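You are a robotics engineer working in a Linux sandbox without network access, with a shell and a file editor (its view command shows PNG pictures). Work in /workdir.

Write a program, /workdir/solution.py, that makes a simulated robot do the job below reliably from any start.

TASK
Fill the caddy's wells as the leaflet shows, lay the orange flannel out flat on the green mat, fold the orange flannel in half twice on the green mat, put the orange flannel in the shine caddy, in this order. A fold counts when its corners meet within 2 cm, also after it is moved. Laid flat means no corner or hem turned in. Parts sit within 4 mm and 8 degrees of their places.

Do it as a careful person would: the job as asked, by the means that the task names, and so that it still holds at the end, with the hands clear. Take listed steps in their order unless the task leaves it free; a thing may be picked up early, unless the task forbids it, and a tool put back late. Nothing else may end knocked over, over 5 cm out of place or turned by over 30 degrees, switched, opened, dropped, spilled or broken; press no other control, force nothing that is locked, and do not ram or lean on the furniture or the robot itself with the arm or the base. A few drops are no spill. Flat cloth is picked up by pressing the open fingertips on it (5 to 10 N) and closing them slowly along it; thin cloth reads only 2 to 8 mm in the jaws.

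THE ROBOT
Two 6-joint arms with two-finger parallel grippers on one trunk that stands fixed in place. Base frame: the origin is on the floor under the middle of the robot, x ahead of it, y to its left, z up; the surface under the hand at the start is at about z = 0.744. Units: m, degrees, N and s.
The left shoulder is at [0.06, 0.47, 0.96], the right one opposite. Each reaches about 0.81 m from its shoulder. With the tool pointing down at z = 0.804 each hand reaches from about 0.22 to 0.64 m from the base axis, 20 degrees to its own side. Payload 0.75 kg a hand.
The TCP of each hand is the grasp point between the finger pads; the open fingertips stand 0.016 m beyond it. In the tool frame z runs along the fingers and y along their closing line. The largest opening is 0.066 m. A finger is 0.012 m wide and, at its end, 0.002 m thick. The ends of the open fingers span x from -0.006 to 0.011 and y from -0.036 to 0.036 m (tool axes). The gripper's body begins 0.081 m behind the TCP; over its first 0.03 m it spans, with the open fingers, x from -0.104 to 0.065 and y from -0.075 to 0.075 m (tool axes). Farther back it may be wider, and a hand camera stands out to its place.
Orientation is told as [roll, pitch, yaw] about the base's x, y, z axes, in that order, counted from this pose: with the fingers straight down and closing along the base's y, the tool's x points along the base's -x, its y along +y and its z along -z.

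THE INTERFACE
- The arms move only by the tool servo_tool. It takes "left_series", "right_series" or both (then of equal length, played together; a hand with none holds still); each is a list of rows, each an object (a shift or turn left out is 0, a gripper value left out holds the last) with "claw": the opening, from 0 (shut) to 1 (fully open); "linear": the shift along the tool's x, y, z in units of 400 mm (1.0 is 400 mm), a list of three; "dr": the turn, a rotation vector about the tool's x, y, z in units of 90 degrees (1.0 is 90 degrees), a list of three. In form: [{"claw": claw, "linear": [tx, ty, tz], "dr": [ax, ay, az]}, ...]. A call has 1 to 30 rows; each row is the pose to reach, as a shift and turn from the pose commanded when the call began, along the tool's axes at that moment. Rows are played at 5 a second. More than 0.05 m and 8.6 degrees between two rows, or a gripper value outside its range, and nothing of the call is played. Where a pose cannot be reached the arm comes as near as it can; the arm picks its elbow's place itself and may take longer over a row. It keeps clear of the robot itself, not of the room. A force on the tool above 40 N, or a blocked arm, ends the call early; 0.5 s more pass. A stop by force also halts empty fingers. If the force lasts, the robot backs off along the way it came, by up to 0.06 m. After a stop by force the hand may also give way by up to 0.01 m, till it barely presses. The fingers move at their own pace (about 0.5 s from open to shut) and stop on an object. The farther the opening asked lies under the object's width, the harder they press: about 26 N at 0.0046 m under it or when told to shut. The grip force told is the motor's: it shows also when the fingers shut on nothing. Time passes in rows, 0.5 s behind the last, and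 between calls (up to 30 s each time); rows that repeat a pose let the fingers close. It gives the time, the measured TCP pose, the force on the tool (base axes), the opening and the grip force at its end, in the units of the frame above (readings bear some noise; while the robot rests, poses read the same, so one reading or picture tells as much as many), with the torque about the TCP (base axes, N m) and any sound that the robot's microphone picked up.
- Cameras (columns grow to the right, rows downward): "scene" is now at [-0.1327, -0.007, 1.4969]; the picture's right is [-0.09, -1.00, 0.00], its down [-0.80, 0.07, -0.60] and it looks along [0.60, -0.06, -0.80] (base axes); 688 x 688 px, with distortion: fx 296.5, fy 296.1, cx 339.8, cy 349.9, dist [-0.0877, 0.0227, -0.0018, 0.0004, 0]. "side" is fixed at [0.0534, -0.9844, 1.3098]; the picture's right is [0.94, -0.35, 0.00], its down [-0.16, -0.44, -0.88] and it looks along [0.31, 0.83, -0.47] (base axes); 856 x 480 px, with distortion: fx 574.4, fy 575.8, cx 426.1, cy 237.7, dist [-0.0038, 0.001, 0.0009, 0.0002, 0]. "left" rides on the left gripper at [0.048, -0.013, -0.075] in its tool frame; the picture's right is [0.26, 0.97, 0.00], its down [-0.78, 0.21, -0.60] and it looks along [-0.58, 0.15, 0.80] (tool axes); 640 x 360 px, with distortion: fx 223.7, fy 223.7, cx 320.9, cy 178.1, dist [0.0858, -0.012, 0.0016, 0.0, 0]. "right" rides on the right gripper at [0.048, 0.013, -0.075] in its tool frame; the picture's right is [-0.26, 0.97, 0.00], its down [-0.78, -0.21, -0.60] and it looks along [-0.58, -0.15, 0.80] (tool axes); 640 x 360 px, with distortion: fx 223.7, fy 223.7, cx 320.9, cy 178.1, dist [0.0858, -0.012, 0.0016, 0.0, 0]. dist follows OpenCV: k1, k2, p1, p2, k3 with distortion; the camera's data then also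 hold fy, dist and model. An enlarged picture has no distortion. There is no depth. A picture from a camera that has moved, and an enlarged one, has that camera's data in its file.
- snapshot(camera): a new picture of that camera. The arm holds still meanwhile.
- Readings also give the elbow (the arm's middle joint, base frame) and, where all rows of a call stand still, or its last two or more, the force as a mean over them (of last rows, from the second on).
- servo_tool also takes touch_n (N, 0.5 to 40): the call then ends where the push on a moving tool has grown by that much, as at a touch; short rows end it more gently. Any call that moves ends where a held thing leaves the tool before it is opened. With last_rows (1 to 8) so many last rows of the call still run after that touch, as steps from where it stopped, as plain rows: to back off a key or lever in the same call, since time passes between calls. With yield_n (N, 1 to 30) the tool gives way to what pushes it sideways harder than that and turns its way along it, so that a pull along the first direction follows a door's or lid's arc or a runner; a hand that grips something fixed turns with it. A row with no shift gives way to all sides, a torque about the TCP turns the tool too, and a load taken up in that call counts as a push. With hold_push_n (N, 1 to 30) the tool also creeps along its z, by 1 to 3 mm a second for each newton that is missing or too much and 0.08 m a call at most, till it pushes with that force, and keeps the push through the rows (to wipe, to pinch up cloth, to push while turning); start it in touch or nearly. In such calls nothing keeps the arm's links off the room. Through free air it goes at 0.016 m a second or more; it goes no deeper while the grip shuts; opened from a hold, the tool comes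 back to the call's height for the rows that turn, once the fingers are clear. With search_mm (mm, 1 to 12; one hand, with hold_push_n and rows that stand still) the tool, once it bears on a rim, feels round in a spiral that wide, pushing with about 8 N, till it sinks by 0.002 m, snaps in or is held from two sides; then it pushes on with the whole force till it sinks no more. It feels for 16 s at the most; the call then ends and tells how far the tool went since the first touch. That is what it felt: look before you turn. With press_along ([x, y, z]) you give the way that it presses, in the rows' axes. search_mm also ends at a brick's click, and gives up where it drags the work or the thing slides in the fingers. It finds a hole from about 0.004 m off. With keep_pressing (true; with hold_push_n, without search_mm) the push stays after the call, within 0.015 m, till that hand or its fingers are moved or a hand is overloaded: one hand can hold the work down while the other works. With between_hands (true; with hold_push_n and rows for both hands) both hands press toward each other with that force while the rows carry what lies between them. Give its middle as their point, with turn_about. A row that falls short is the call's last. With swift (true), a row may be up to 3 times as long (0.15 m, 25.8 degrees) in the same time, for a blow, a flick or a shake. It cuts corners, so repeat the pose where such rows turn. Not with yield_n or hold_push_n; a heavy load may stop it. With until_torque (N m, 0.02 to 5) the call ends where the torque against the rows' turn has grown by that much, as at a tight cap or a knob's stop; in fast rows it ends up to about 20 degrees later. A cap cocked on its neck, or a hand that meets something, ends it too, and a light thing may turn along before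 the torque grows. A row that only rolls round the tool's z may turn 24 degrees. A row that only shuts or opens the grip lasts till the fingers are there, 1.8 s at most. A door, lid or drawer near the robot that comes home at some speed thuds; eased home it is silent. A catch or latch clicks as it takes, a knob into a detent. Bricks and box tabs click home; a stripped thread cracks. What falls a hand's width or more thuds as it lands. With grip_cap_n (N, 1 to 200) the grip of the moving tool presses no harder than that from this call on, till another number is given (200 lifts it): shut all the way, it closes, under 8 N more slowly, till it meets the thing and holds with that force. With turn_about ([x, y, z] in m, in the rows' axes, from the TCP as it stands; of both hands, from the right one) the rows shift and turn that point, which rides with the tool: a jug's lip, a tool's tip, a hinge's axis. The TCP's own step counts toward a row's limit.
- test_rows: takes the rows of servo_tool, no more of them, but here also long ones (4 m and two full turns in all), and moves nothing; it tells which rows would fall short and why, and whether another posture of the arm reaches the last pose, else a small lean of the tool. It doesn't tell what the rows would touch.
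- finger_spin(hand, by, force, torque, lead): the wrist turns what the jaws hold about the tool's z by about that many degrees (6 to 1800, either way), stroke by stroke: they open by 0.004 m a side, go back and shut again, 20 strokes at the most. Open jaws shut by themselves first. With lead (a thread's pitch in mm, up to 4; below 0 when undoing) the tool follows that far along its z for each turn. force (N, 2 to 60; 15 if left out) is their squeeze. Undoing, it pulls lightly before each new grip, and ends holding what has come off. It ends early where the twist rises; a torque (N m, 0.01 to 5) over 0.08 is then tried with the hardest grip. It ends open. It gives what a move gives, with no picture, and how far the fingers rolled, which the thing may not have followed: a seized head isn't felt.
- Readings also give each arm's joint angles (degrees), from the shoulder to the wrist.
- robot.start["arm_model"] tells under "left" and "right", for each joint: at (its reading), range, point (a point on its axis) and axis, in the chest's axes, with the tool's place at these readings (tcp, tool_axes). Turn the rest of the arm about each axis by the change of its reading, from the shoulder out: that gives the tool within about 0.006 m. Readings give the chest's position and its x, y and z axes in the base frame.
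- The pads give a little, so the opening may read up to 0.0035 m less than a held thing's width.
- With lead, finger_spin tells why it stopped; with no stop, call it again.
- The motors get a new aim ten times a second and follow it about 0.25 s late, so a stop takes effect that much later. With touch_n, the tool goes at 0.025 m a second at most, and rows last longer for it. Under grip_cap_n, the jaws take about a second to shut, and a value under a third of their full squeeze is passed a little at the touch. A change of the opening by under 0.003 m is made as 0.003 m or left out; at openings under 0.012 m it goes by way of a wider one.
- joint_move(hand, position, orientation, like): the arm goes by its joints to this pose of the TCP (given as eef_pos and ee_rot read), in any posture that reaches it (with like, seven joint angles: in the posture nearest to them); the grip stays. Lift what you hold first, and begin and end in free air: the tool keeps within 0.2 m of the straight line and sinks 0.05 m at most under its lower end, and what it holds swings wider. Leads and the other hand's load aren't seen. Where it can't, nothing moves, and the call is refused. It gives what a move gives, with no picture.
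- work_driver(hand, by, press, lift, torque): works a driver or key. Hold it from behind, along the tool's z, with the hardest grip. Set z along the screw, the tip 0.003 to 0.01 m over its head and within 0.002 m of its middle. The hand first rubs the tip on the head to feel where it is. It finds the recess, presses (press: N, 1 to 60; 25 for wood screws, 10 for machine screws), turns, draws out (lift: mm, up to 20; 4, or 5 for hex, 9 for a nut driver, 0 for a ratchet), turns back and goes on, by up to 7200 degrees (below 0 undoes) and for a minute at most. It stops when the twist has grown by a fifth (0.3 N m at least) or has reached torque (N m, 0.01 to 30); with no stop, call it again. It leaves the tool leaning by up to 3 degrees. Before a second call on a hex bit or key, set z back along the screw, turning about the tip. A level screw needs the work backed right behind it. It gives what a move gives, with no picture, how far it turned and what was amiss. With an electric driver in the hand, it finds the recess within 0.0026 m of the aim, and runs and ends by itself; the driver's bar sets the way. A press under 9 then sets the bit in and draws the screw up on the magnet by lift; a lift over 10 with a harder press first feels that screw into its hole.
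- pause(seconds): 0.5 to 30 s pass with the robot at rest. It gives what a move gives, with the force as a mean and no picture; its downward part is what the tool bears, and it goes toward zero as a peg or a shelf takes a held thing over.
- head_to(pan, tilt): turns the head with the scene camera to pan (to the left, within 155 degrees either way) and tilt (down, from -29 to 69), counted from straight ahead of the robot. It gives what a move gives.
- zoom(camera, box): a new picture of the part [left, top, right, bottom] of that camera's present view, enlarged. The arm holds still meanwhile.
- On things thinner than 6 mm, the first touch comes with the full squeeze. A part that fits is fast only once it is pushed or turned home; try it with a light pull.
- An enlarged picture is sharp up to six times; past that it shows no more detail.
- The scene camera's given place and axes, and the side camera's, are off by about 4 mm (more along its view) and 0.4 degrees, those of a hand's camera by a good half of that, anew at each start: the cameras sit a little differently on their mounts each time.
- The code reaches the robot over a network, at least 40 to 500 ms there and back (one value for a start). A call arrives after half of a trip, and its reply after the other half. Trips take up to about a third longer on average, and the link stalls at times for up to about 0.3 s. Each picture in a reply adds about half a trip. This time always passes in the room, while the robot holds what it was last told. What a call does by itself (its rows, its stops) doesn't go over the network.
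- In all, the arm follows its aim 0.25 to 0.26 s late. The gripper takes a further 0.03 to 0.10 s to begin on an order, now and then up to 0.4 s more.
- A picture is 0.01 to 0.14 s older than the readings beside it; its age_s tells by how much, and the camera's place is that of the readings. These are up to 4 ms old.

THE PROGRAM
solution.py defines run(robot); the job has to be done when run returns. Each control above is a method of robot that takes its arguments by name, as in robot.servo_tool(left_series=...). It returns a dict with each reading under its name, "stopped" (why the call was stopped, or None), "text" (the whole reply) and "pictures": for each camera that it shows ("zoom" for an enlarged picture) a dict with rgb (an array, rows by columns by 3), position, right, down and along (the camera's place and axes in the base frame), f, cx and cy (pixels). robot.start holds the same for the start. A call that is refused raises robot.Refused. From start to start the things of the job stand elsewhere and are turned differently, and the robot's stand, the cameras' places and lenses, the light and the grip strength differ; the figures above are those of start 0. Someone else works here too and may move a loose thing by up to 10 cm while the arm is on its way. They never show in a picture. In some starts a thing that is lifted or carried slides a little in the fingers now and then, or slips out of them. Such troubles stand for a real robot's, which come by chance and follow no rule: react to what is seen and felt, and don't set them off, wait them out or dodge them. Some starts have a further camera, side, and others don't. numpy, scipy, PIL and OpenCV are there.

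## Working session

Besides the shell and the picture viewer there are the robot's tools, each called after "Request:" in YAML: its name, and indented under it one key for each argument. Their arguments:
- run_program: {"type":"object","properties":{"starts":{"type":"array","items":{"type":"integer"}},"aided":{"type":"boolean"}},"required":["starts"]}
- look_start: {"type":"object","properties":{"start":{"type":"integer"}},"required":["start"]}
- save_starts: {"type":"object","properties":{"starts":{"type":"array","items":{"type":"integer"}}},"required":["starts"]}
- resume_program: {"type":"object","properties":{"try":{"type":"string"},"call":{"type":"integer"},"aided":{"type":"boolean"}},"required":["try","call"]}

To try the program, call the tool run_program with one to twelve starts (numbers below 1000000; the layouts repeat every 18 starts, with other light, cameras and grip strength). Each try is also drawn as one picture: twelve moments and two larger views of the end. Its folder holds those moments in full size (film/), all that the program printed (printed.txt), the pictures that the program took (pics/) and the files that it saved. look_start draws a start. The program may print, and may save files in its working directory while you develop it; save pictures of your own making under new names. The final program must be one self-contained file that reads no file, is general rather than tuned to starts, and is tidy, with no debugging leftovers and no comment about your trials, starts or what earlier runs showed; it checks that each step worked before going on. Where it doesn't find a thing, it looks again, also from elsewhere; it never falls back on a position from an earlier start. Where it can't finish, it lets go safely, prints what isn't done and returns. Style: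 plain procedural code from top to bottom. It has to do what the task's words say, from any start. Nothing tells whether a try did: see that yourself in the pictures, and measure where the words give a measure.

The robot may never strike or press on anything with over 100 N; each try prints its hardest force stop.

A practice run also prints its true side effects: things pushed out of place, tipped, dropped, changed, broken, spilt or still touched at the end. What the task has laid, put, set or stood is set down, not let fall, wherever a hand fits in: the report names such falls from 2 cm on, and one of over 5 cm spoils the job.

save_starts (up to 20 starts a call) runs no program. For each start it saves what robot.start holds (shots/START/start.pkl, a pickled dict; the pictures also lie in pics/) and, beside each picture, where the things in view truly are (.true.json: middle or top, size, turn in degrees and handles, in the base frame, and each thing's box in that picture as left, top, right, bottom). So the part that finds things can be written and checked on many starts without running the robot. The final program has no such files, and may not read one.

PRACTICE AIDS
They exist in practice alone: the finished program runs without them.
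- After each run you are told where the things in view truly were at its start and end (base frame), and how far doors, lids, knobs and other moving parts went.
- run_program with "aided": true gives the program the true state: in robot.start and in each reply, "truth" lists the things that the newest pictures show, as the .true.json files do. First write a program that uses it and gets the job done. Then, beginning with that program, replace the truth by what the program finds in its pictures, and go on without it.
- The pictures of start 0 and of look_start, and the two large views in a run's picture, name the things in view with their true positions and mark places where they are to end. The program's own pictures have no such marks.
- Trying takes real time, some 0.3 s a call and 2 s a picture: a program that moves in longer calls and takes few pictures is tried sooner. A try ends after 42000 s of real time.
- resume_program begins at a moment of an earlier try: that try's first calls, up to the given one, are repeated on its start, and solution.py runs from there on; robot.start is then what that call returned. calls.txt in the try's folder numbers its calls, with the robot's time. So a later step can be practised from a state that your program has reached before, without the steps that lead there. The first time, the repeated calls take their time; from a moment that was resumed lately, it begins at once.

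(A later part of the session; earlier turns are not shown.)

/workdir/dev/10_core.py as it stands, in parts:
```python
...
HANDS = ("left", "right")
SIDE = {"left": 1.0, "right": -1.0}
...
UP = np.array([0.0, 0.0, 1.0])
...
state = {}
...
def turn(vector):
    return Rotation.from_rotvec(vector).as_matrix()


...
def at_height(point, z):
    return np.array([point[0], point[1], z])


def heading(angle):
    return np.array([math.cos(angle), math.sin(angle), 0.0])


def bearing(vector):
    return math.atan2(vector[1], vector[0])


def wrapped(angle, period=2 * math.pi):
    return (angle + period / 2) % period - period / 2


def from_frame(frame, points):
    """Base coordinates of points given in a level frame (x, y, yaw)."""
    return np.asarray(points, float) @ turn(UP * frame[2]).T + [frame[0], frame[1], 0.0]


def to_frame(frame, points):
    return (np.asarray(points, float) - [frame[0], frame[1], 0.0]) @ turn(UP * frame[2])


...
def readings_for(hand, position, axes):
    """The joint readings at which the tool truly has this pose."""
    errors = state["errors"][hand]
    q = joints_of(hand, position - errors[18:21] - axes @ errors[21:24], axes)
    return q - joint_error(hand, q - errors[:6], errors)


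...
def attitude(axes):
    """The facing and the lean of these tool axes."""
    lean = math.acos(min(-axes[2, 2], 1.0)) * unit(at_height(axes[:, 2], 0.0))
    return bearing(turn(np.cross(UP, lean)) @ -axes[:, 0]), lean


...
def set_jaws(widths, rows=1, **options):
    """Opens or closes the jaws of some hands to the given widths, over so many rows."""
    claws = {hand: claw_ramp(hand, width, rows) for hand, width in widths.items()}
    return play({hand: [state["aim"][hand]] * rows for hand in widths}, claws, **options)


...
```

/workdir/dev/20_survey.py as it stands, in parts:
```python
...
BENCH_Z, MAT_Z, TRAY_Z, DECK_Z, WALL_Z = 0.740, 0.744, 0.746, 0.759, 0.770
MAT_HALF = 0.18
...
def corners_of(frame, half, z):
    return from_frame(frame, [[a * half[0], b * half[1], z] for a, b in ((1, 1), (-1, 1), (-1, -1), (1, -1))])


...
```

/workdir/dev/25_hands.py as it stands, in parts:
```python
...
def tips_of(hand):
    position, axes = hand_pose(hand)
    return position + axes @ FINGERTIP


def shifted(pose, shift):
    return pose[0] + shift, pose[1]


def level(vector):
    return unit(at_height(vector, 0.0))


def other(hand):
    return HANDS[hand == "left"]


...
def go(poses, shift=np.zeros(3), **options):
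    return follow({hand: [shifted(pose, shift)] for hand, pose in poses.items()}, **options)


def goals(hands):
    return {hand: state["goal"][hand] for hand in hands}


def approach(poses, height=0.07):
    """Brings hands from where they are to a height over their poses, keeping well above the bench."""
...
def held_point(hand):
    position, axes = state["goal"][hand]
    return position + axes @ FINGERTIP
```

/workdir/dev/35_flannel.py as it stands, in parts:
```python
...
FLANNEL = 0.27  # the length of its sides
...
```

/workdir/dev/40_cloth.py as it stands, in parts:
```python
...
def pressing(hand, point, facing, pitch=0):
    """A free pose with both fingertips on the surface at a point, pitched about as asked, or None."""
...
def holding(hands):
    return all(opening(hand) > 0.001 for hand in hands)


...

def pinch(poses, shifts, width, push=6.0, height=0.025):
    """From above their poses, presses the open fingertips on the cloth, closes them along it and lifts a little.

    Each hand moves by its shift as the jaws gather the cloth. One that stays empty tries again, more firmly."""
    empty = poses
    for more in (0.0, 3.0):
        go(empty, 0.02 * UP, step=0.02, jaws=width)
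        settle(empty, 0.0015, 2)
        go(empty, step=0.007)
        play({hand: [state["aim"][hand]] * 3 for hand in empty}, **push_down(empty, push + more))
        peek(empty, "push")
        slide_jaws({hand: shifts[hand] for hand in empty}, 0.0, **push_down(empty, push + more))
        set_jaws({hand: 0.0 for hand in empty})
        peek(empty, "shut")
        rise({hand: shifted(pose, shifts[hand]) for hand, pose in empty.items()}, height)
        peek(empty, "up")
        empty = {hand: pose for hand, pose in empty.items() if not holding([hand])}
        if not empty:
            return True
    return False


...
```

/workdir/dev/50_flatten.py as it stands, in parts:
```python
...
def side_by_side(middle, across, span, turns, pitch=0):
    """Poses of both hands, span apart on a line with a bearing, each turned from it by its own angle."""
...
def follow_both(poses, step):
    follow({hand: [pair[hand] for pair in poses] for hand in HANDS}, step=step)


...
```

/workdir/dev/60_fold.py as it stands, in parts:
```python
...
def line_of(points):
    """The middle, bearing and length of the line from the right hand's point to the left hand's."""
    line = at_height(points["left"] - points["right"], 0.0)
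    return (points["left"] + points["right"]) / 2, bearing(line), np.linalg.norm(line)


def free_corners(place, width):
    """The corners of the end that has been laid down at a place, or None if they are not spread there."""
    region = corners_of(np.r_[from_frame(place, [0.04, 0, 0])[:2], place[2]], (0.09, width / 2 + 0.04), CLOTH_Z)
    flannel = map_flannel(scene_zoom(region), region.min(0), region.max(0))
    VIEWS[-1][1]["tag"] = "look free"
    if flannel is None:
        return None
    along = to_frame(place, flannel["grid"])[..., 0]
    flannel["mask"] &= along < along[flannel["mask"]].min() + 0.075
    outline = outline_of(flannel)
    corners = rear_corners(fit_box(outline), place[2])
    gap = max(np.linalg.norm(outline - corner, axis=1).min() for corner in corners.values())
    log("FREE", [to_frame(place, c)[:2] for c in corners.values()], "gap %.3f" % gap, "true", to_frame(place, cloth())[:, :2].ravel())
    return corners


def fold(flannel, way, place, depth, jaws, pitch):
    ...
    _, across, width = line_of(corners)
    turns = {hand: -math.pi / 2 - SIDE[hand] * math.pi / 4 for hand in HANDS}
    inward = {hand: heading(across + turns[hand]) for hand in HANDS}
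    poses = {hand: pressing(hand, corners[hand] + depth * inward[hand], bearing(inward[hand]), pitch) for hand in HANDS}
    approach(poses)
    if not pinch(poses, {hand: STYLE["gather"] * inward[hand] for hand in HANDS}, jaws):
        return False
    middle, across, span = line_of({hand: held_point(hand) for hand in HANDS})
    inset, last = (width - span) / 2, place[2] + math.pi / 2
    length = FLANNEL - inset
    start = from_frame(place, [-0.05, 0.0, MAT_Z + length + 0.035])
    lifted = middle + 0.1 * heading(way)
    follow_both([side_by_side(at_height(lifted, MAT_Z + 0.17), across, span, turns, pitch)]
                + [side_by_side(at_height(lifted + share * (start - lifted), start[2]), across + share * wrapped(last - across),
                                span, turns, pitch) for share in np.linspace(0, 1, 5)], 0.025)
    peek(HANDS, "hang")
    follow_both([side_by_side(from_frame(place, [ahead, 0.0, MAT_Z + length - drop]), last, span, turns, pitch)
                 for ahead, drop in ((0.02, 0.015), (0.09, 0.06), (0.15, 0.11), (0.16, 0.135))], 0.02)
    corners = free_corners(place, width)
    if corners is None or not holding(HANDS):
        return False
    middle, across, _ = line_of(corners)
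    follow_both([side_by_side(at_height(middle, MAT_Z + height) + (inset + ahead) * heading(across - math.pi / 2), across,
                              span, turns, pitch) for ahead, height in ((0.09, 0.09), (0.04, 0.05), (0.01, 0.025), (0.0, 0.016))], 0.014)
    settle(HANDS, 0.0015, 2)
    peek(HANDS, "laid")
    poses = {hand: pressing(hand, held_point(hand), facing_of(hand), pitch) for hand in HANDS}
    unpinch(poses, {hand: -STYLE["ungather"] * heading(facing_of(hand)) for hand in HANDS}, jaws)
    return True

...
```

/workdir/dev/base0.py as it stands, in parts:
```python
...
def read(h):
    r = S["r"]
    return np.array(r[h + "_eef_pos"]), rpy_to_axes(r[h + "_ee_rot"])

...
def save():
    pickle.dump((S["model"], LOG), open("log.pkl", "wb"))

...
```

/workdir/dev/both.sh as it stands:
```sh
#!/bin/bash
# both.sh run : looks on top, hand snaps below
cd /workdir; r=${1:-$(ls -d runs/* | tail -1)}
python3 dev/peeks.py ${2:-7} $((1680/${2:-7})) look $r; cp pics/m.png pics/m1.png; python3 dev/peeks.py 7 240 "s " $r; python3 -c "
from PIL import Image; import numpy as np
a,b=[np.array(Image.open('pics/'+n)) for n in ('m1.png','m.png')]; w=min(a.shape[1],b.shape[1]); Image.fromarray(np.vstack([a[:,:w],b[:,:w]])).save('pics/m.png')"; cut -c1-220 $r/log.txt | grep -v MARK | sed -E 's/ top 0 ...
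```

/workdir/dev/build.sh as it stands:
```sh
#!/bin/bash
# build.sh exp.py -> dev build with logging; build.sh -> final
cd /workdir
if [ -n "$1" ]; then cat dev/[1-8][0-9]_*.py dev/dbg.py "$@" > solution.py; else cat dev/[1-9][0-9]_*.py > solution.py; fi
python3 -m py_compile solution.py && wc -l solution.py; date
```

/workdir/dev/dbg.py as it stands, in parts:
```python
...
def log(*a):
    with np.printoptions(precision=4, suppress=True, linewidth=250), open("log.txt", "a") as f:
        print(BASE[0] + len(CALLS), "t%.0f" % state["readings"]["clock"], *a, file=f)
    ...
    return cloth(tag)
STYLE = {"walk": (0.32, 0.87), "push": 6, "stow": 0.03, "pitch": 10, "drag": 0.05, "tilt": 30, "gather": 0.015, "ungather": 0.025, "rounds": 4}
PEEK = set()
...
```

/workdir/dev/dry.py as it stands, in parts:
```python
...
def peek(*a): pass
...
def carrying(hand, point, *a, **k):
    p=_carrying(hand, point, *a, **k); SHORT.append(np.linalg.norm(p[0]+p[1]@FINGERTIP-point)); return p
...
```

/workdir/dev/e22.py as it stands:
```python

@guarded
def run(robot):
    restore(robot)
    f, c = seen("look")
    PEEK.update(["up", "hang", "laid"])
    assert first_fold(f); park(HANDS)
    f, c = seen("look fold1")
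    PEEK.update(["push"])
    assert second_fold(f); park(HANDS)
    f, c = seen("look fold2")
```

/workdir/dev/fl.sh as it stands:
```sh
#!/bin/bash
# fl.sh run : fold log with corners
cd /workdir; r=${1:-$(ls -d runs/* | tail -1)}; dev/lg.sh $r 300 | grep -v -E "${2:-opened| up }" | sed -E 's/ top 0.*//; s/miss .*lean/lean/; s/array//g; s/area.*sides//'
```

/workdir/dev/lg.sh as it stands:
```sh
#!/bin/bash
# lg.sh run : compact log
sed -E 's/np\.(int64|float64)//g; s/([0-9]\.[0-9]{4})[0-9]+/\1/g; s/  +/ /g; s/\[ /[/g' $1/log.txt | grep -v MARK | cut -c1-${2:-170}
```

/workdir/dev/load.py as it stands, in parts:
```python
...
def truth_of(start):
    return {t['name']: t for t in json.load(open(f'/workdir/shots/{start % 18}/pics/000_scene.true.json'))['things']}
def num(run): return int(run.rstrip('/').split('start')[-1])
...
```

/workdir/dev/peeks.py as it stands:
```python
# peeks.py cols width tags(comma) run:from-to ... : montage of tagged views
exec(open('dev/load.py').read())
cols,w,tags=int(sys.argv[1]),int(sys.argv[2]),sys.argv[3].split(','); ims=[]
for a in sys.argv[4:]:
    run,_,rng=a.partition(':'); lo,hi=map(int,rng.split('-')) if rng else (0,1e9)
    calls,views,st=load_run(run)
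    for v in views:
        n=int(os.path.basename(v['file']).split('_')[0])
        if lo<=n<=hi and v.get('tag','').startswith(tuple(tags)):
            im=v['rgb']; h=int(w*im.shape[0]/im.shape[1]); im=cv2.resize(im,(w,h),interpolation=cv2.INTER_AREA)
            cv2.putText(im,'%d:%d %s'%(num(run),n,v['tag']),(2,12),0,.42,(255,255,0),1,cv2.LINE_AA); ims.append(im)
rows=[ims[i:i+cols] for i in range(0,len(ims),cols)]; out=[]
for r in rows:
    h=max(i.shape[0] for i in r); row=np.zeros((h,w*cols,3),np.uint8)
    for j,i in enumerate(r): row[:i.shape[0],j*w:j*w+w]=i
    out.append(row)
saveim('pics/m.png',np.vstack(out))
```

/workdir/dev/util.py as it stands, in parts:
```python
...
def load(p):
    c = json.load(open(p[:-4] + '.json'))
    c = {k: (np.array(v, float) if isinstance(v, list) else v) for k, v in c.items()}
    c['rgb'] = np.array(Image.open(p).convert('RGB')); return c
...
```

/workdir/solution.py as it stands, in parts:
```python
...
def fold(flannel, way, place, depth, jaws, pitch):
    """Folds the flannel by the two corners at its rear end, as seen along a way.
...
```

```bash
cd /workdir && r=$(ls -d runs/* | tail -1) && dev/both.sh $r 9 >/dev/null; dev/fl.sh $r
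```

```text
388 t678 RESTORED 678.6
390 t678 CLOTH look  [272. 273. 277. 273.] gaps [1. 3. 1. 0.] 0.98 [[0.233, 0.078, 0.747], [0.505, 0.074, 0.746], [0.502, -0.201, 0.747], [0.227, -0.193, 0.745]]
390 t678 PAIRS [271. 272. 275. 275. 385. 388.]
396 t691 push left [0.2572 0.059 0.7478] lean 0 Fz 9.6 w 0.0401 0.3
396 t691 push right [0.2531 -0.1691 0.7485] lean 0 Fz 3.6 w 0.0394 0.5
398 t698 shut left [0.2642 0.0491 0.7476] lean 0 Fz 10.0 w 0.0022 33.0
398 t698 shut right [0.261 -0.1615 0.7484] lean 0 Fz 8.9 w 0.0 25.4
399 t700 REFUSED joint_move it found no way there; nothing moved
399 t700 REFUSED joint_move it found no way there; nothing moved
406 t707 push right [0.2554 -0.1647 0.7482] lean 0 Fz 9.6 w 0.0399 0.1
408 t715 shut right [0.2623 -0.1551 0.7482] lean 0 Fz 13.9 w 0.002 33.3
409 t716 REFUSED joint_move it found no way there; nothing moved
412 t722 CLOTH hang 0.17 [[0.227, -0.046, 1.022], [0.269, -0.016, 0.806], [0.451, -0.207, 0.819], [0.353, -0.242, 1.027]] top 1.033 sides [0.2331 0.2221 0.2641 0.2326]
414 t726 CLOTH 0.47 [[0.402, 0.069, 0.846], [0.334, 0.026, 0.748], [0.521, -0.158, 0.745], [0.53, -0.12, 0.863]]
414 t726 FREE [([0.0524, 0.1187]), ([0.0598, -0.0485])] gap 0.005 true [0.1362 0.1171 0.0559 0.1208 0.1035 -0.1371 0.1327 -0.1112]
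417 t732 laid left [0.3479 0.0651 0.758 ] lean 12 Fz -4.2 w 0.0022 32.2
417 t732 laid right [0.4701 -0.0956 0.7591] lean 12 Fz 5.1 w 0.002 32.8
418 t732 CLOTH laid 0.48 [[0.319, 0.063, 0.756], [0.32, 0.017, 0.749], [0.524, -0.167, 0.75], [0.454, -0.129, 0.767]]
426 t748 CLOTH look fold1  [283. 155. 307. 124.] gaps [10. 36. 10. 0.] 0.52 [[0.308, 0.057, 0.747], [0.302, 0.008, 0.75], [0.503, -0.182, 0.749], [0.446, -0.148, 0.759]]
426 t748 PAIRS [49. 67. 212. 247. 277. 308.]
432 t761 push left [0.4015 0.1033 0.7472] lean 40 Fz 13.9 w 0.0554 0.1
433 t761 push right [0.3024 0.0354 0.7507] lean 40 Fz 10.7 w 0.0575 3.0
435 t770 STOPPED servo_tool stopped in row 24 (left hand): the held thing left the tool; the commanded pose is now the measured one
437 t772 shut left [0.4158 0.1014 0.7453] lean 40 Fz 14.2 w 0.0026 32.9
437 t772 shut right [0.3057 0.0388 0.7503] lean 40 Fz 6.3 w 0.0 25.3
447 t782 push right [0.3017 0.0363 0.7507] lean 40 Fz 13.3 w 0.0564 3.4
450 t790 shut right [0.306 0.0379 0.7503] lean 40 Fz 12.5 w 0.0 24.9
453 t792 Traceback (most recent call last):
 File "solution.py", line 1916, in run
 f(robot)
 ~^^^^^^^
 File "solution.py", line 1972, in run
 assert second_fold(f); park(HANDS)
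 ~~~~~~~~~~~^^^
AssertionError
```

View /workdir/pics/m.png

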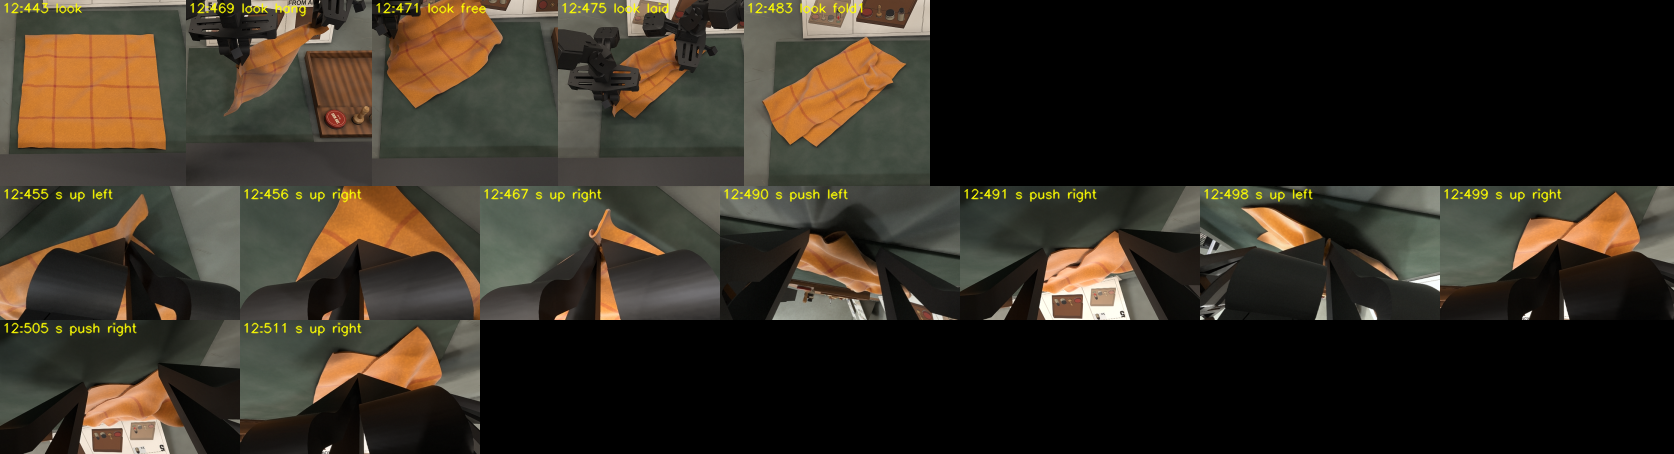

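```bash
cd /workdir
python3 - <<'E'
exec(open('/workdir/dev/load.py').read())
for run in ('034_start12','033_start12','033_start9','040_start12'):
    calls,views,st=pickle.load(open('runs/'+run+'/log.pkl','rb')); state.update(st)
    off=np.r_[st['mat'][:2]-truth_of(num(run))['green mat']['top'][:2],0]
    for i,(n,a,r) in enumerate(calls):
        t=[t for t in r.get('truth',[]) if t['name']=='orange flannel']
        if not t: continue
        c=np.array(t[0]['own_corners'])+off
        if (c[:,2]>.95).sum()==2:
            rr=[x[2] for x in calls[:i+1] if 'left_eef_pos' in x[2]][-1]; state['readings']=rr
            L,R=tips_of('left'),tips_of('right'); m=(L+R)/2; fr=(m[0],m[1],bearing(L-R)-math.pi/2)
            print(run,i,'span %.3f'%np.linalg.norm(L-R),np.round((to_frame(fr,c)-[0,0,m[2]])*1000).astype(int).tolist(),'centre',np.round((to_frame(fr,np.array(t[0]['centre'])+off)-[0,0,m[2]])*1000))
E
python3 -c "
from PIL import Image; import glob
fs=[glob.glob('runs/040_start12/pics/%d_*.png'%n)[0] for n in (469,471)]
m=Image.new('RGB',(900,450))
for i,f in enumerate(fs): m.paste(Image.open(f).resize((450,450)),(450*i,0))
m.save('pics/m.png')"
```

```text
034_start12 39 span 0.183 [[58, 91, -241], [22, 105, 20], [2, -115, 9], [2, -105, -250]] centre [ -11.    5. -120.]
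034_start12 40 span 0.196 [[42, 114, -245], [25, 109, 18], [1, -119, 13], [-4, -119, -249]] centre [ -11.    4. -118.]
034_start12 41 span 0.208 [[40, 118, -246], [24, 116, 18], [1, -125, 13], [-1, -119, -250]] centre [ -11.    3. -117.]
034_start12 42 span 0.211 [[34, 120, -248], [25, 117, 16], [3, -127, 13], [-13, -125, -250]] centre [ -11.    2. -117.]
034_start12 80 span 0.185 [[-29, 118, 1], [25, 132, -211], [33, -120, -236], [-34, -109, -7]] centre [ 24.   4. -99.]
034_start12 81 span 0.197 [[-28, 125, 2], [4, 140, -213], [-6, -121, -239], [-36, -115, -4]] centre [  10.    4. -100.]
034_start12 82 span 0.204 [[-28, 129, 2], [3, 141, -214], [-23, -112, -239], [-36, -119, -3]] centre [ 11.   6. -99.]
034_start12 83 span 0.208 [[-26, 131, -1], [6, 140, -214], [-19, -111, -239], [-35, -121, -3]] centre [ 13.   5. -98.]
034_start12 121 span 0.189 [[-22, 124, -1], [3, 127, -207], [37, -119, -239], [-22, -112, -20]] centre [  24.    4. -102.]
034_start12 122 span 0.201 [[-21, 131, 0], [-8, 127, -212], [5, -119, -240], [-24, -118, -16]] centre [  21.    1. -101.]
034_start12 123 span 0.209 [[-20, 133, -4], [0, 135, -214], [16, -126, -239], [-24, -120, -17]] centre [  19.    2. -100.]
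034_start12 124 span 0.217 [[-22, 137, -2], [-2, 141, -215], [18, -123, -240], [-21, -117, -26]] centre [  18.    5. -101.]
033_start12 239 span 0.513 [[8, 265, 37], [42, 165, -67], [-67, 182, -236], [77, 235, -170]] centre [ -1. 221. -79.]
033_start12 240 span 0.466 [[9, 240, 30], [72, 175, -72], [-62, 171, -241], [81, 216, -170]] centre [  1. 200. -82.]
033_start12 241 span 0.466 [[9, 240, 29], [75, 187, -78], [-76, 170, -239], [72, 205, -174]] centre [ -3. 199. -83.]
033_start12 278 span 0.223 [[-22, 101, -68], [42, 144, -121], [35, -70, -244], [-24, -139, 14]] centre [ 13.   8. -76.]
033_start9 237 span 1.104 [[6, 575, -203], [-1, 522, 29], [32, 525, 21], [4, 555, -162]] centre [ -9. 577. -56.]
033_start9 238 span 1.117 [[21, 584, -204], [-1, 529, 27], [33, 532, 20], [13, 561, -164]] centre [ -4. 585. -57.]
033_start9 239 span 1.117 [[19, 574, -204], [-1, 529, 27], [33, 532, 19], [17, 562, -163]] centre [ -3. 583. -58.]
033_start9 277 span 0.286 [[4, 106, 8], [-20, -52, -77], [2, -155, 19], [-18, -31, -77]] centre [ -5. -12.  -9.]
033_start9 278 span 0.299 [[8, 114, 8], [-19, -46, -70], [1, -162, 18], [-21, -27, -73]] centre [ -6. -11.  -7.]
033_start9 279 span 0.299 [[8, 114, 8], [-7, -46, -70], [1, -162, 18], [-6, -26, -71]] centre [ -5. -11.  -7.]
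040_start12 22 span 0.201 [[-25, 123, 2], [14, 121, -214], [60, -140, -202], [-33, -110, 7]] centre [ 15.  -6. -90.]
040_start12 23 span 0.201 [[-25, 123, 2], [26, 124, -214], [68, -137, -201], [-33, -110, 7]] centre [ 17.  -5. -90.]
```

View /workdir/pics/m.png

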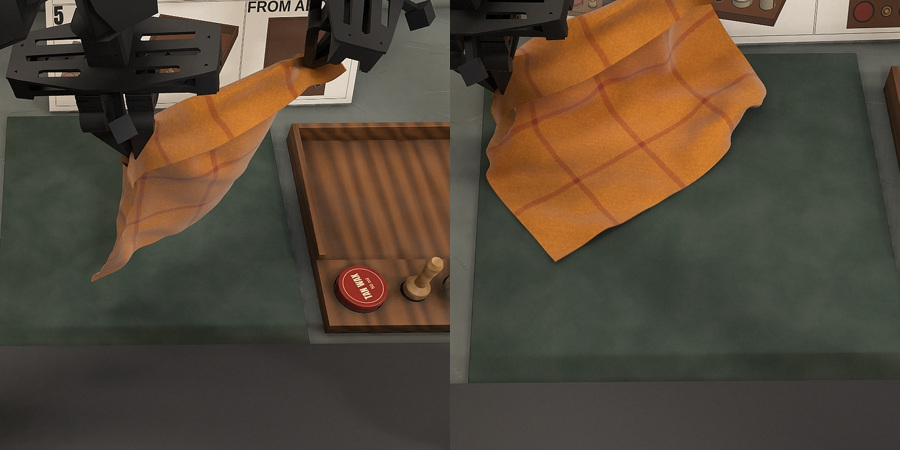

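```bash
cd /workdir && python3 - <<'E'
s=open('dev/40_cloth.py').read()
s=s.replace('push=6.0','push=8.0')
open('dev/40_cloth.py','w').write(s)
s=open('dev/60_fold.py').read()
a=s.index('    inset, last = (width - span) / 2'); b=s.index('    middle, across, _ = line_of(corners)')
s=s[:a]+'''    last, span = place[2] + math.pi / 2, 1.06 * span
    inset, start = (width - span) / 2 + 0.005, from_frame(place, [-0.085, 0.0, MAT_Z + 0.28])
    lifted = middle + 0.1 * heading(way)
    follow_both([side_by_side(at_height(lifted, MAT_Z + 0.17), across, span, turns, pitch)]
                + [side_by_side(at_height(lifted + share * (start - lifted), start[2]), across + share * wrapped(last - across),
                                span, turns, pitch) for share in np.linspace(0, 1, 5)], 0.025)
    for attempt in range(3):
        go(side_by_side(start, last, span, turns, pitch))
        peek(HANDS, "hang")
        follow_both([side_by_side(from_frame(place, [ahead, 0.0, MAT_Z + height]), last, span, turns, pitch)
                     for ahead, height in ((-0.07, 0.235), (-0.02, 0.18), (0.06, 0.14), (0.16, 0.115))], 0.025)
        corners = free_corners(place, width)
        if corners is not None or not holding(HANDS):
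            break
        go(side_by_side(from_frame(place, [0.08, 0.0, start[2]]), last, span, turns, pitch))
    if corners is None or not holding(HANDS):
        return False
'''+s[b:]
s=s.replace('''ravel())
    return corners
''','''ravel())
    return corners if gap < 0.01 and abs(line_of(corners)[2] - width) < 0.015 else None
''')
open('dev/60_fold.py','w').write(s)
E
sed -i 's/PEEK.update(\["up", "hang", "laid"\])/PEEK.update(["up", "hang"])/' dev/e22.py; dev/build.sh dev/_state.py dev/e22.py
```

```text
1977 solution.py
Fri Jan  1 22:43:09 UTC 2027
```

Request:
resume_program:
  try: "034_start12"
  call: 388
  aided: true

```text
start 12: the program ran to its end; ended at 807 s after 74 calls; force stops 0; side effects: flannel is still touched; picture: runs/041_start12/film.png
truly, at the start (base frame, m): wax tin middle [0.24, 0.217, 0.753], turned 143.0 degrees; dauber middle [0.265, 0.424, 0.779], turned 169.0 degrees; cream jar middle [0.317, 0.267, 0.764], turned -90.0 degrees; edge dye bottle middle [0.333, 0.174, 0.777], turned -100.0 degrees; orange flannel middle [0.496, 0.279, 0.756], its own corners [[0.525, 0.268, 0.741], [0.498, 0.177, 0.741], [0.547, 0.194, 0.744], [0.43, 0.31, 0.741]], 29% lying open; green mat top [0.395, -0.085, 0.744], turned -90.0 degrees; caddy top [0.425, -0.41, 0.746], turned -90.0 degrees; steel shank middle [0.33, 0.523, 0.76], turned 0.0 degrees; heel dowel middle [0.423, 0.525, 0.769], turned 0.0 degrees; heel dowel middle [0.468, 0.525, 0.769], turned 0.0 degrees; cork filler middle [0.397, 0.586, 0.76], turned 0.0 degrees; rubber top piece middle [0.294, 0.585, 0.762], turned 0.0 degrees
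truly, at the end (base frame, m): wax tin middle [0.28, -0.327, 0.759], turned 19.0 degrees; dauber middle [0.28, -0.39, 0.785], turned 131.0 degrees; cream jar middle [0.279, -0.447, 0.77], turned 111.0 degrees; edge dye bottle middle [0.279, -0.505, 0.783], turned 118.0 degrees; orange flannel middle [0.387, -0.021, 0.92], its own corners [[0.421, -0.098, 1.024], [0.374, -0.008, 0.931], [0.389, -0.049, 0.775], [0.411, -0.033, 0.782]], 10% lying open; green mat top [0.395, -0.085, 0.744], turned -90.0 degrees; caddy top [0.424, -0.41, 0.746], turned -90.0 degrees; leaflet middle [0.684, -0.172, 0.873], turned -89.0 degrees; shine caddy middle [0.384, -0.41, 0.756], turned -90.0 degrees
Traceback (most recent call last):
  File "solution.py", line 1920, in run
    f(robot)
    ~^^^^^^^
  File "solution.py", line 1976, in run
    assert second_fold(f); park(HANDS)
           ~~~~~~~~~~~^^^
AssertionError
```

```bash
cd /workdir && r=$(ls -d runs/* | tail -1) && dev/both.sh $r 7 >/dev/null; dev/fl.sh $r "opened| up |REFUSED|File|~|CLOTH 0"
```

```text
388 t678 RESTORED 678.6
390 t678 CLOTH look  [272. 273. 277. 273.] gaps [1. 3. 1. 0.] 0.98 [[0.233, 0.078, 0.747], [0.505, 0.074, 0.746], [0.502, -0.201, 0.747], [0.227, -0.193, 0.745]]
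390 t678 PAIRS [271. 272. 275. 275. 385. 388.]
396 t691 push left [0.2574 0.0587 0.7478] lean 0 Fz 12.1 w 0.0401 0.2
396 t691 push right [0.2533 -0.1688 0.7484] lean 0 Fz 5.1 w 0.0394 0.1
398 t698 shut left [0.2637 0.0482 0.7476] lean 0 Fz 10.9 w 0.0022 33.2
398 t698 shut right [0.261 -0.1607 0.7484] lean 0 Fz 12.0 w 0.0 25.6
406 t706 push right [0.2557 -0.1631 0.7484] lean 0 Fz 11.8 w 0.0399 0.1
408 t713 shut right [0.2642 -0.1543 0.7481] lean 0 Fz 13.3 w 0.0022 26.7
413 t721 CLOTH hang 0.19 [[0.197, -0.063, 1.036], [0.241, -0.032, 0.817], [0.41, -0.242, 0.82], [0.333, -0.267, 1.044]] top 1.045 sides [0.2453 0.2255 0.2696 0.2382]
415 t725 FREE [([0.0456, 0.1223]), ([0.0425, -0.1468])] gap 0.004 true [0.1383 0.1217 0.0446 0.1239 0.0422 -0.1479 0.1306 -0.1194]
418 t730 laid left [0.3678 0.0228 0.7591] lean 6 Fz 3.3 w 0.0022 32.9
418 t730 laid right [0.4882 -0.1516 0.7602] lean 6 Fz 1.6 w 0.002 26.2
426 t746 CLOTH look fold1  [279. 138. 278. 142.] gaps [5. 4. 5. 2.] 0.5 [[0.326, 0.021, 0.749], [0.328, 0.036, 0.749], [0.454, -0.21, 0.751], [0.459, -0.204, 0.75]]
426 t746 PAIRS [8. 15. 261. 264. 273. 276.]
432 t760 push left [0.4446 0.0796 0.7493] lean 40 Fz 9.8 w 0.0568 0.9
433 t760 push right [0.3521 0.038 0.752 ] lean 40 Fz 11.0 w 0.0563 0.9
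435 t767 STOPPED servo_tool stopped in row 23 (left hand): the held thing left the tool; the commanded pose is now the measured one
437 t770 shut left [0.4511 0.0688 0.7491] lean 41 Fz 7.3 w 0.0027 31.3
437 t770 shut right [0.3615 0.0425 0.7517] lean 41 Fz 5.2 w 0.002 33.3
446 t783 CLOTH hang 0.12 [[0.306, -0.212, 1.025], [0.261, -0.12, 0.936], [0.3, -0.162, 0.778], [0.319, -0.132, 0.786]] top 1.048 sides [0.2524 0.1357 0.1681 0.0364]
448 t787 FREE [([0.0483, 0.1553]), ([0.0315, 0.0039])] gap 0.061 true [0.1457 -0.061 0.1542 0.0394 0.0057 -0.0016 0.0255 -0.0101]
451 t792 CLOTH hang 0.12 [[0.302, -0.213, 1.027], [0.262, -0.124, 0.935], [0.279, -0.164, 0.776], [0.311, -0.145, 0.786]] top 1.048 sides [0.2506 0.1341 0.1648 0.0385]
453 t796 FREE [([0.0407, 0.0581]), ([0.0314, -0.0142])] gap 0.000 true [0.1472 -0.061 0.1556 0.0394 0.0156 0.0055 0.0284 -0.0115]
456 t800 CLOTH hang 0.13 [[0.303, -0.213, 1.027], [0.262, -0.124, 0.935], [0.304, -0.162, 0.778], [0.328, -0.132, 0.788]] top 1.048 sides [0.2536 0.1344 0.1669 0.0397]
458 t805 FREE [([0.0352, 0.0575]), ([0.0262, -0.0096])] gap 0.000 true [0.1457 -0.061 0.1514 0.038 0.0072 0.0125 0.0241 -0.0087]
459 t807 Traceback (most recent call last):
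 f(robot)
 assert second_fold(f); park(HANDS)
AssertionError
```

View /workdir/pics/m.png

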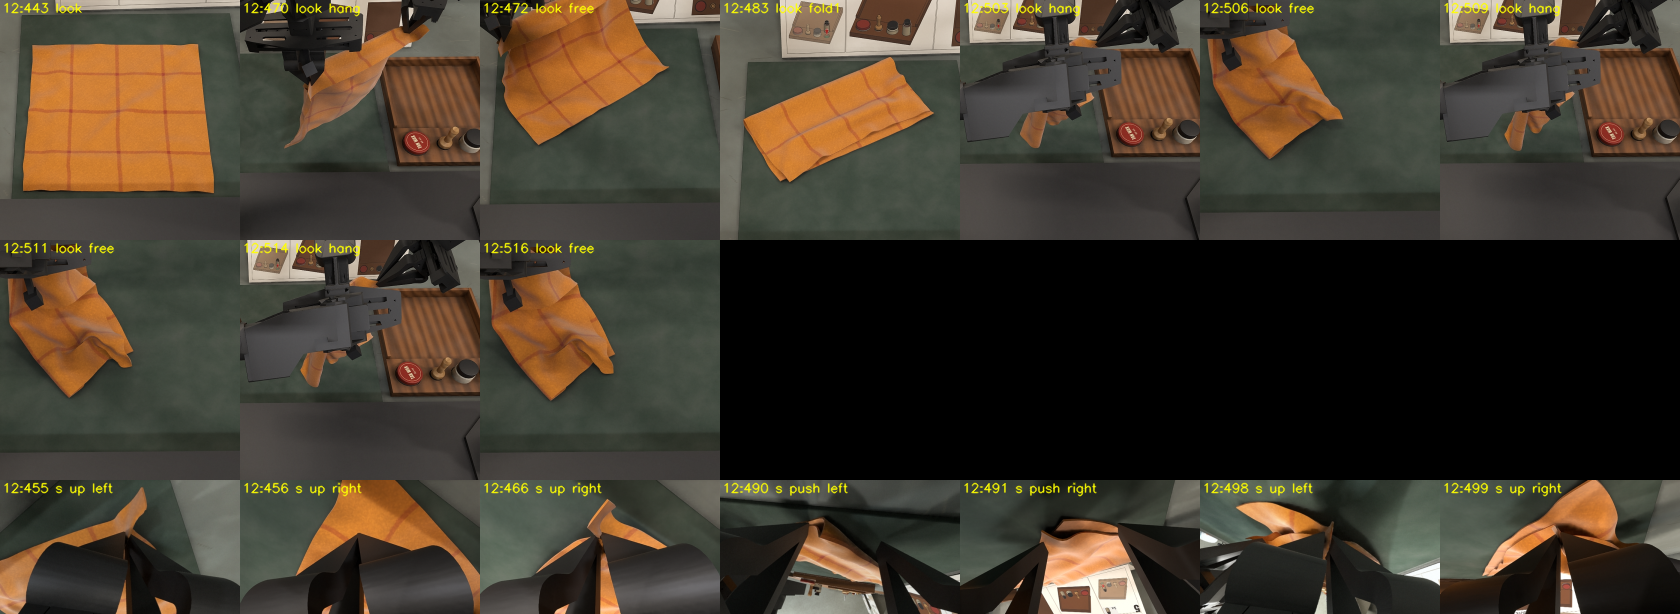

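```bash
cd /workdir && cp dev/60_fold.py dev/old_fold3.py
cat > dev/60_fold.py <<'E'


# ---------------------------------------------------------------- folding

RIDGE_WIDTH = 0.044


def far_hand():
    """The hand that takes the far end of the second fold: the one on whose side the mat lies."""
    return "left" if state["mat"][1] > 0 else "right"


def second_way():
    """The direction in which the flannel lies from its second fold."""
    return -SIDE[far_hand()] * math.radians(50)


def fold_place(x, y, way, width):
    """The point nearest to x and y where the middle of a fold can lie, with the cloth on the mat in a direction from it."""
    cloth = corners_of(np.r_[FLANNEL / 4 * heading(way - state["mat"][2])[:2], way - state["mat"][2]], (FLANNEL / 4, width / 2), 0.0)
    local = np.clip(to_frame(state["mat"], [x, y, 0.0]), 0.012 - MAT_HALF - cloth.min(0), MAT_HALF - 0.012 - cloth.max(0))
    return from_frame(state["mat"], at_height(local, MAT_Z))


def tilted(hand, point, facing, lean, tilt):
    """A pose with a lean and as much of a further tilt as leaves the wrist bent."""
    for share in np.linspace(1, 0, 11):
        pose = carrying(hand, point, facing, lean + share * tilt)
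        joints = np.degrees(readings_for(hand, *pose))
        if abs(joints[3]) < 80 and joints[4] > 18 and abs(joints[5]) < 150:
            break
    return pose


def lay_doubled(end, way):
    """Lifts the ridge that both hands hold till the flannel hangs doubled, and lays it down with the fold at end.

    The hands come toward the robot and tip the hanging halves backward, so that no hem gets turned under."""
    middle, line = (held_point("left") + held_point("right")) / 2, held_point("left") - held_point("right")
    span, first = np.linalg.norm(line[:2]), bearing(line)
    grips = {hand: attitude(turn(-UP * first) @ state["goal"][hand][1]) for hand in HANDS}
    ahead, last = heading(way), way + math.pi / 2

    def poses_at(point, across, tilt):
        return {hand: tilted(hand, point + SIDE[hand] * span / 2 * heading(across), across + facing,
                             turn(UP * across) @ np.degrees(lean), tilt * heading(across - math.pi / 2))
                for hand, (facing, lean) in grips.items()}

    drag, tilt = STYLE["drag"], STYLE["tilt"]
    start = end + (0.18 + drag) * ahead + 0.155 * UP
    follow_both([poses_at(at_height(middle + share * (start - middle), start[2]), first + share * wrapped(last - first),
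                          share * tilt) for share in np.linspace(0, 1, 5)], 0.02)
    peek(HANDS, "hang")
    follow_both([poses_at(end + short * ahead + height * UP, last, tilt) for short, height in
                 ((0.1 + drag, 0.11), (0.04 + drag, 0.06), (drag, 0.03), (0.0, 0.012))], 0.016)
    peek(HANDS, "laid")
    held = holding(HANDS)
    set_jaws({hand: 0.02 for hand in HANDS}, 3)
    poses = goals(HANDS)
    follow_both([{hand: shifted(poses[hand], -back * ahead + up * UP) for hand in HANDS}
                 for back, up in ((0.022, 0.012), (0.03, 0.09))], 0.012)
    return held


def in_place():
    return {hand: np.zeros(3) for hand in HANDS}


def first_fold(flannel):
    """Lifts the flat flannel by both ends of its middle line and lays it down doubled, the fold toward the robot."""
    box = flannel["box"]
    ends = {"left": (box[0] + box[1]) / 2, "right": (box[2] + box[3]) / 2}
    across = level(ends["left"] - ends["right"])
    poses = {hand: pressing(hand, ends[hand] - 0.022 * SIDE[hand] * across, bearing(-SIDE[hand] * across), 14)
             for hand in HANDS}
    approach(poses)
    way = state["mat"][2]
    return pinch(poses, in_place(), RIDGE_WIDTH) and lay_doubled(fold_place(0.33, 0.05 * SIDE[far_hand()], way, FLANNEL), way)


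def second_fold(flannel):
    """Raises a ridge of both layers across the doubled flannel, lifts it by both ends and lays it down."""
    box, far, near = flannel["box"], far_hand(), other(far_hand())
    closed, hems = (box[1] + box[2]) / 2, (box[0] + box[3]) / 2
    ahead = level(hems - closed)
    poses = {far: pressing(far, hems - 0.02 * ahead, bearing(ahead)), near: pressing(near, closed + 0.02 * ahead, bearing(ahead), 34)}
    approach({far: poses[far], near: shifted(poses[near], -0.03 * ahead)})
    return (pinch(poses, in_place(), RIDGE_WIDTH, STYLE["push"])
            and lay_doubled(fold_place(0.35, 0.05 * SIDE[far], second_way(), FLANNEL / 2), second_way()))
E
sed -i 's/"push": 6/"push": 11/' dev/dbg.py; dev/build.sh dev/_state.py dev/e22.py
```

```text
1971 solution.py
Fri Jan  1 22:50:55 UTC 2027
```

Request:
resume_program:
  try: "034_start12"
  call: 388
  aided: true

```text
start 12: the program ran to its end; ended at 783 s after 48 calls; force stops 0; side effects: none; picture: runs/042_start12/film.png
truly, at the start (base frame, m): wax tin middle [0.24, 0.217, 0.753], turned 143.0 degrees; dauber middle [0.265, 0.424, 0.779], turned 169.0 degrees; cream jar middle [0.317, 0.267, 0.764], turned -90.0 degrees; edge dye bottle middle [0.333, 0.174, 0.777], turned -100.0 degrees; orange flannel middle [0.496, 0.279, 0.756], its own corners [[0.525, 0.268, 0.741], [0.498, 0.177, 0.741], [0.547, 0.194, 0.744], [0.43, 0.31, 0.741]], 29% lying open; green mat top [0.395, -0.085, 0.744], turned -90.0 degrees; caddy top [0.425, -0.41, 0.746], turned -90.0 degrees; steel shank middle [0.33, 0.523, 0.76], turned 0.0 degrees; heel dowel middle [0.423, 0.525, 0.769], turned 0.0 degrees; heel dowel middle [0.468, 0.525, 0.769], turned 0.0 degrees; cork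 filler middle [0.397, 0.586, 0.76], turned 0.0 degrees; rubber top piece middle [0.294, 0.585, 0.762], turned 0.0 degrees
truly, at the end (base frame, m): wax tin middle [0.28, -0.327, 0.759], turned 19.0 degrees; dauber middle [0.28, -0.39, 0.785], turned 131.0 degrees; cream jar middle [0.279, -0.447, 0.77], turned 111.0 degrees; edge dye bottle middle [0.279, -0.505, 0.783], turned 118.0 degrees; orange flannel middle [0.388, -0.018, 0.75], its own corners [[0.49, -0.022, 0.752], [0.474, -0.026, 0.753], [0.467, -0.012, 0.745], [0.482, -0.02, 0.745]], 29% lying open; green mat top [0.395, -0.085, 0.744], turned -90.0 degrees; caddy top [0.424, -0.41, 0.746], turned -90.0 degrees; rubber top piece middle [0.294, 0.585, 0.762], turned 0.0 degrees; dark heel lift middle [0.294, 0.673, 0.761], turned 0.0 degrees; cork filler middle [0.397, 0.586, 0.76], turned 0.0 degrees; dark heel lift middle [0.394, 0.673, 0.761], turned 0.0 degrees; steel shank middle [0.33, 0.523, 0.76], turned 0.0 degrees; parts board middle [0.395, 0.665, 0.756], turned -90.0 degrees; heel dowel middle [0.423, 0.525, 0.769], turned 0.0 degrees; leather sole middle [0.395, 0.773, 0.768], turned 0.0 degrees; heel dowel middle [0.468, 0.525, 0.769], turned 0.0 degrees
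```

```bash
cd /workdir && r=$(ls -d runs/* | tail -1) && dev/both.sh $r 7 >/dev/null; dev/fl.sh $r "opened| up |REFUSED|File|~|CLOTH 0| laid "
```

```text
388 t678 RESTORED 678.6
390 t678 CLOTH look  [272. 273. 277. 273.] gaps [1. 3. 1. 0.] 0.98 [[0.233, 0.078, 0.747], [0.505, 0.074, 0.746], [0.502, -0.201, 0.747], [0.227, -0.193, 0.745]]
390 t678 PAIRS [271. 272. 275. 275. 385. 388.]
395 t691 push left [0.3708 0.0545 0.7484] lean 14 Fz 11.3 w 0.0423 0.8
395 t691 push right [0.3699 -0.1691 0.7491] lean 14 Fz 13.3 w 0.0437 0.7
396 t696 STOPPED servo_tool stopped in row 16 (left hand): the held thing left the tool; the commanded pose is now the measured one
398 t700 shut left [0.378 0.0492 0.7485] lean 15 Fz 11.3 w 0.0066 20.6
398 t700 shut right [0.3794 -0.163 0.7487] lean 15 Fz 10.7 w 0.002 33.1
405 t708 CLOTH hang 0.11 [[0.564, 0.09, 0.778], [0.59, 0.074, 0.793], [0.584, -0.196, 0.794], [0.558, -0.179, 0.758]]
411 t724 CLOTH look fold1  [286. 136. 278. 140.] gaps [1. 2. 0. 12.] 0.53 [[0.452, 0.091, 0.748], [0.446, 0.083, 0.751], [0.441, -0.194, 0.749], [0.469, -0.18, 0.748]]
411 t724 PAIRS [10. 31. 264. 272. 277. 285.]
417 t736 push right [0.4445 -0.043 0.7485] lean 0 Fz 13.9 w 0.0444 0.6
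418 t736 push left [0.3482 -0.0561 0.7496] lean 34 Fz 9.9 w 0.044 0.4
420 t750 STOPPED servo_tool stopped in row 17 (left hand): the held thing left the tool; the commanded pose is now the measured one
422 t755 shut right [0.4498 -0.0337 0.7482] lean 2 Fz 14.7 w 0.0031 32.8
422 t755 shut left [0.3647 -0.074 0.7493] lean 36 Fz 13.2 w 0.0019 32.2
429 t764 CLOTH hang 0.09 [[0.579, 0.082, 0.787], [0.58, 0.097, 0.811], [0.536, 0.072, 0.778], [0.548, 0.058, 0.782]]
436 t782 CLOTH look fold2  [152. 139. 145. 152.] gaps [12. 5. 12. 2.] 0.29 [[0.49, -0.022, 0.752], [0.474, -0.026, 0.753], [0.467, -0.012, 0.745], [0.482, -0.02, 0.745]]
436 t782 PAIRS [11. 13. 17. 17. 18. 26.]
```

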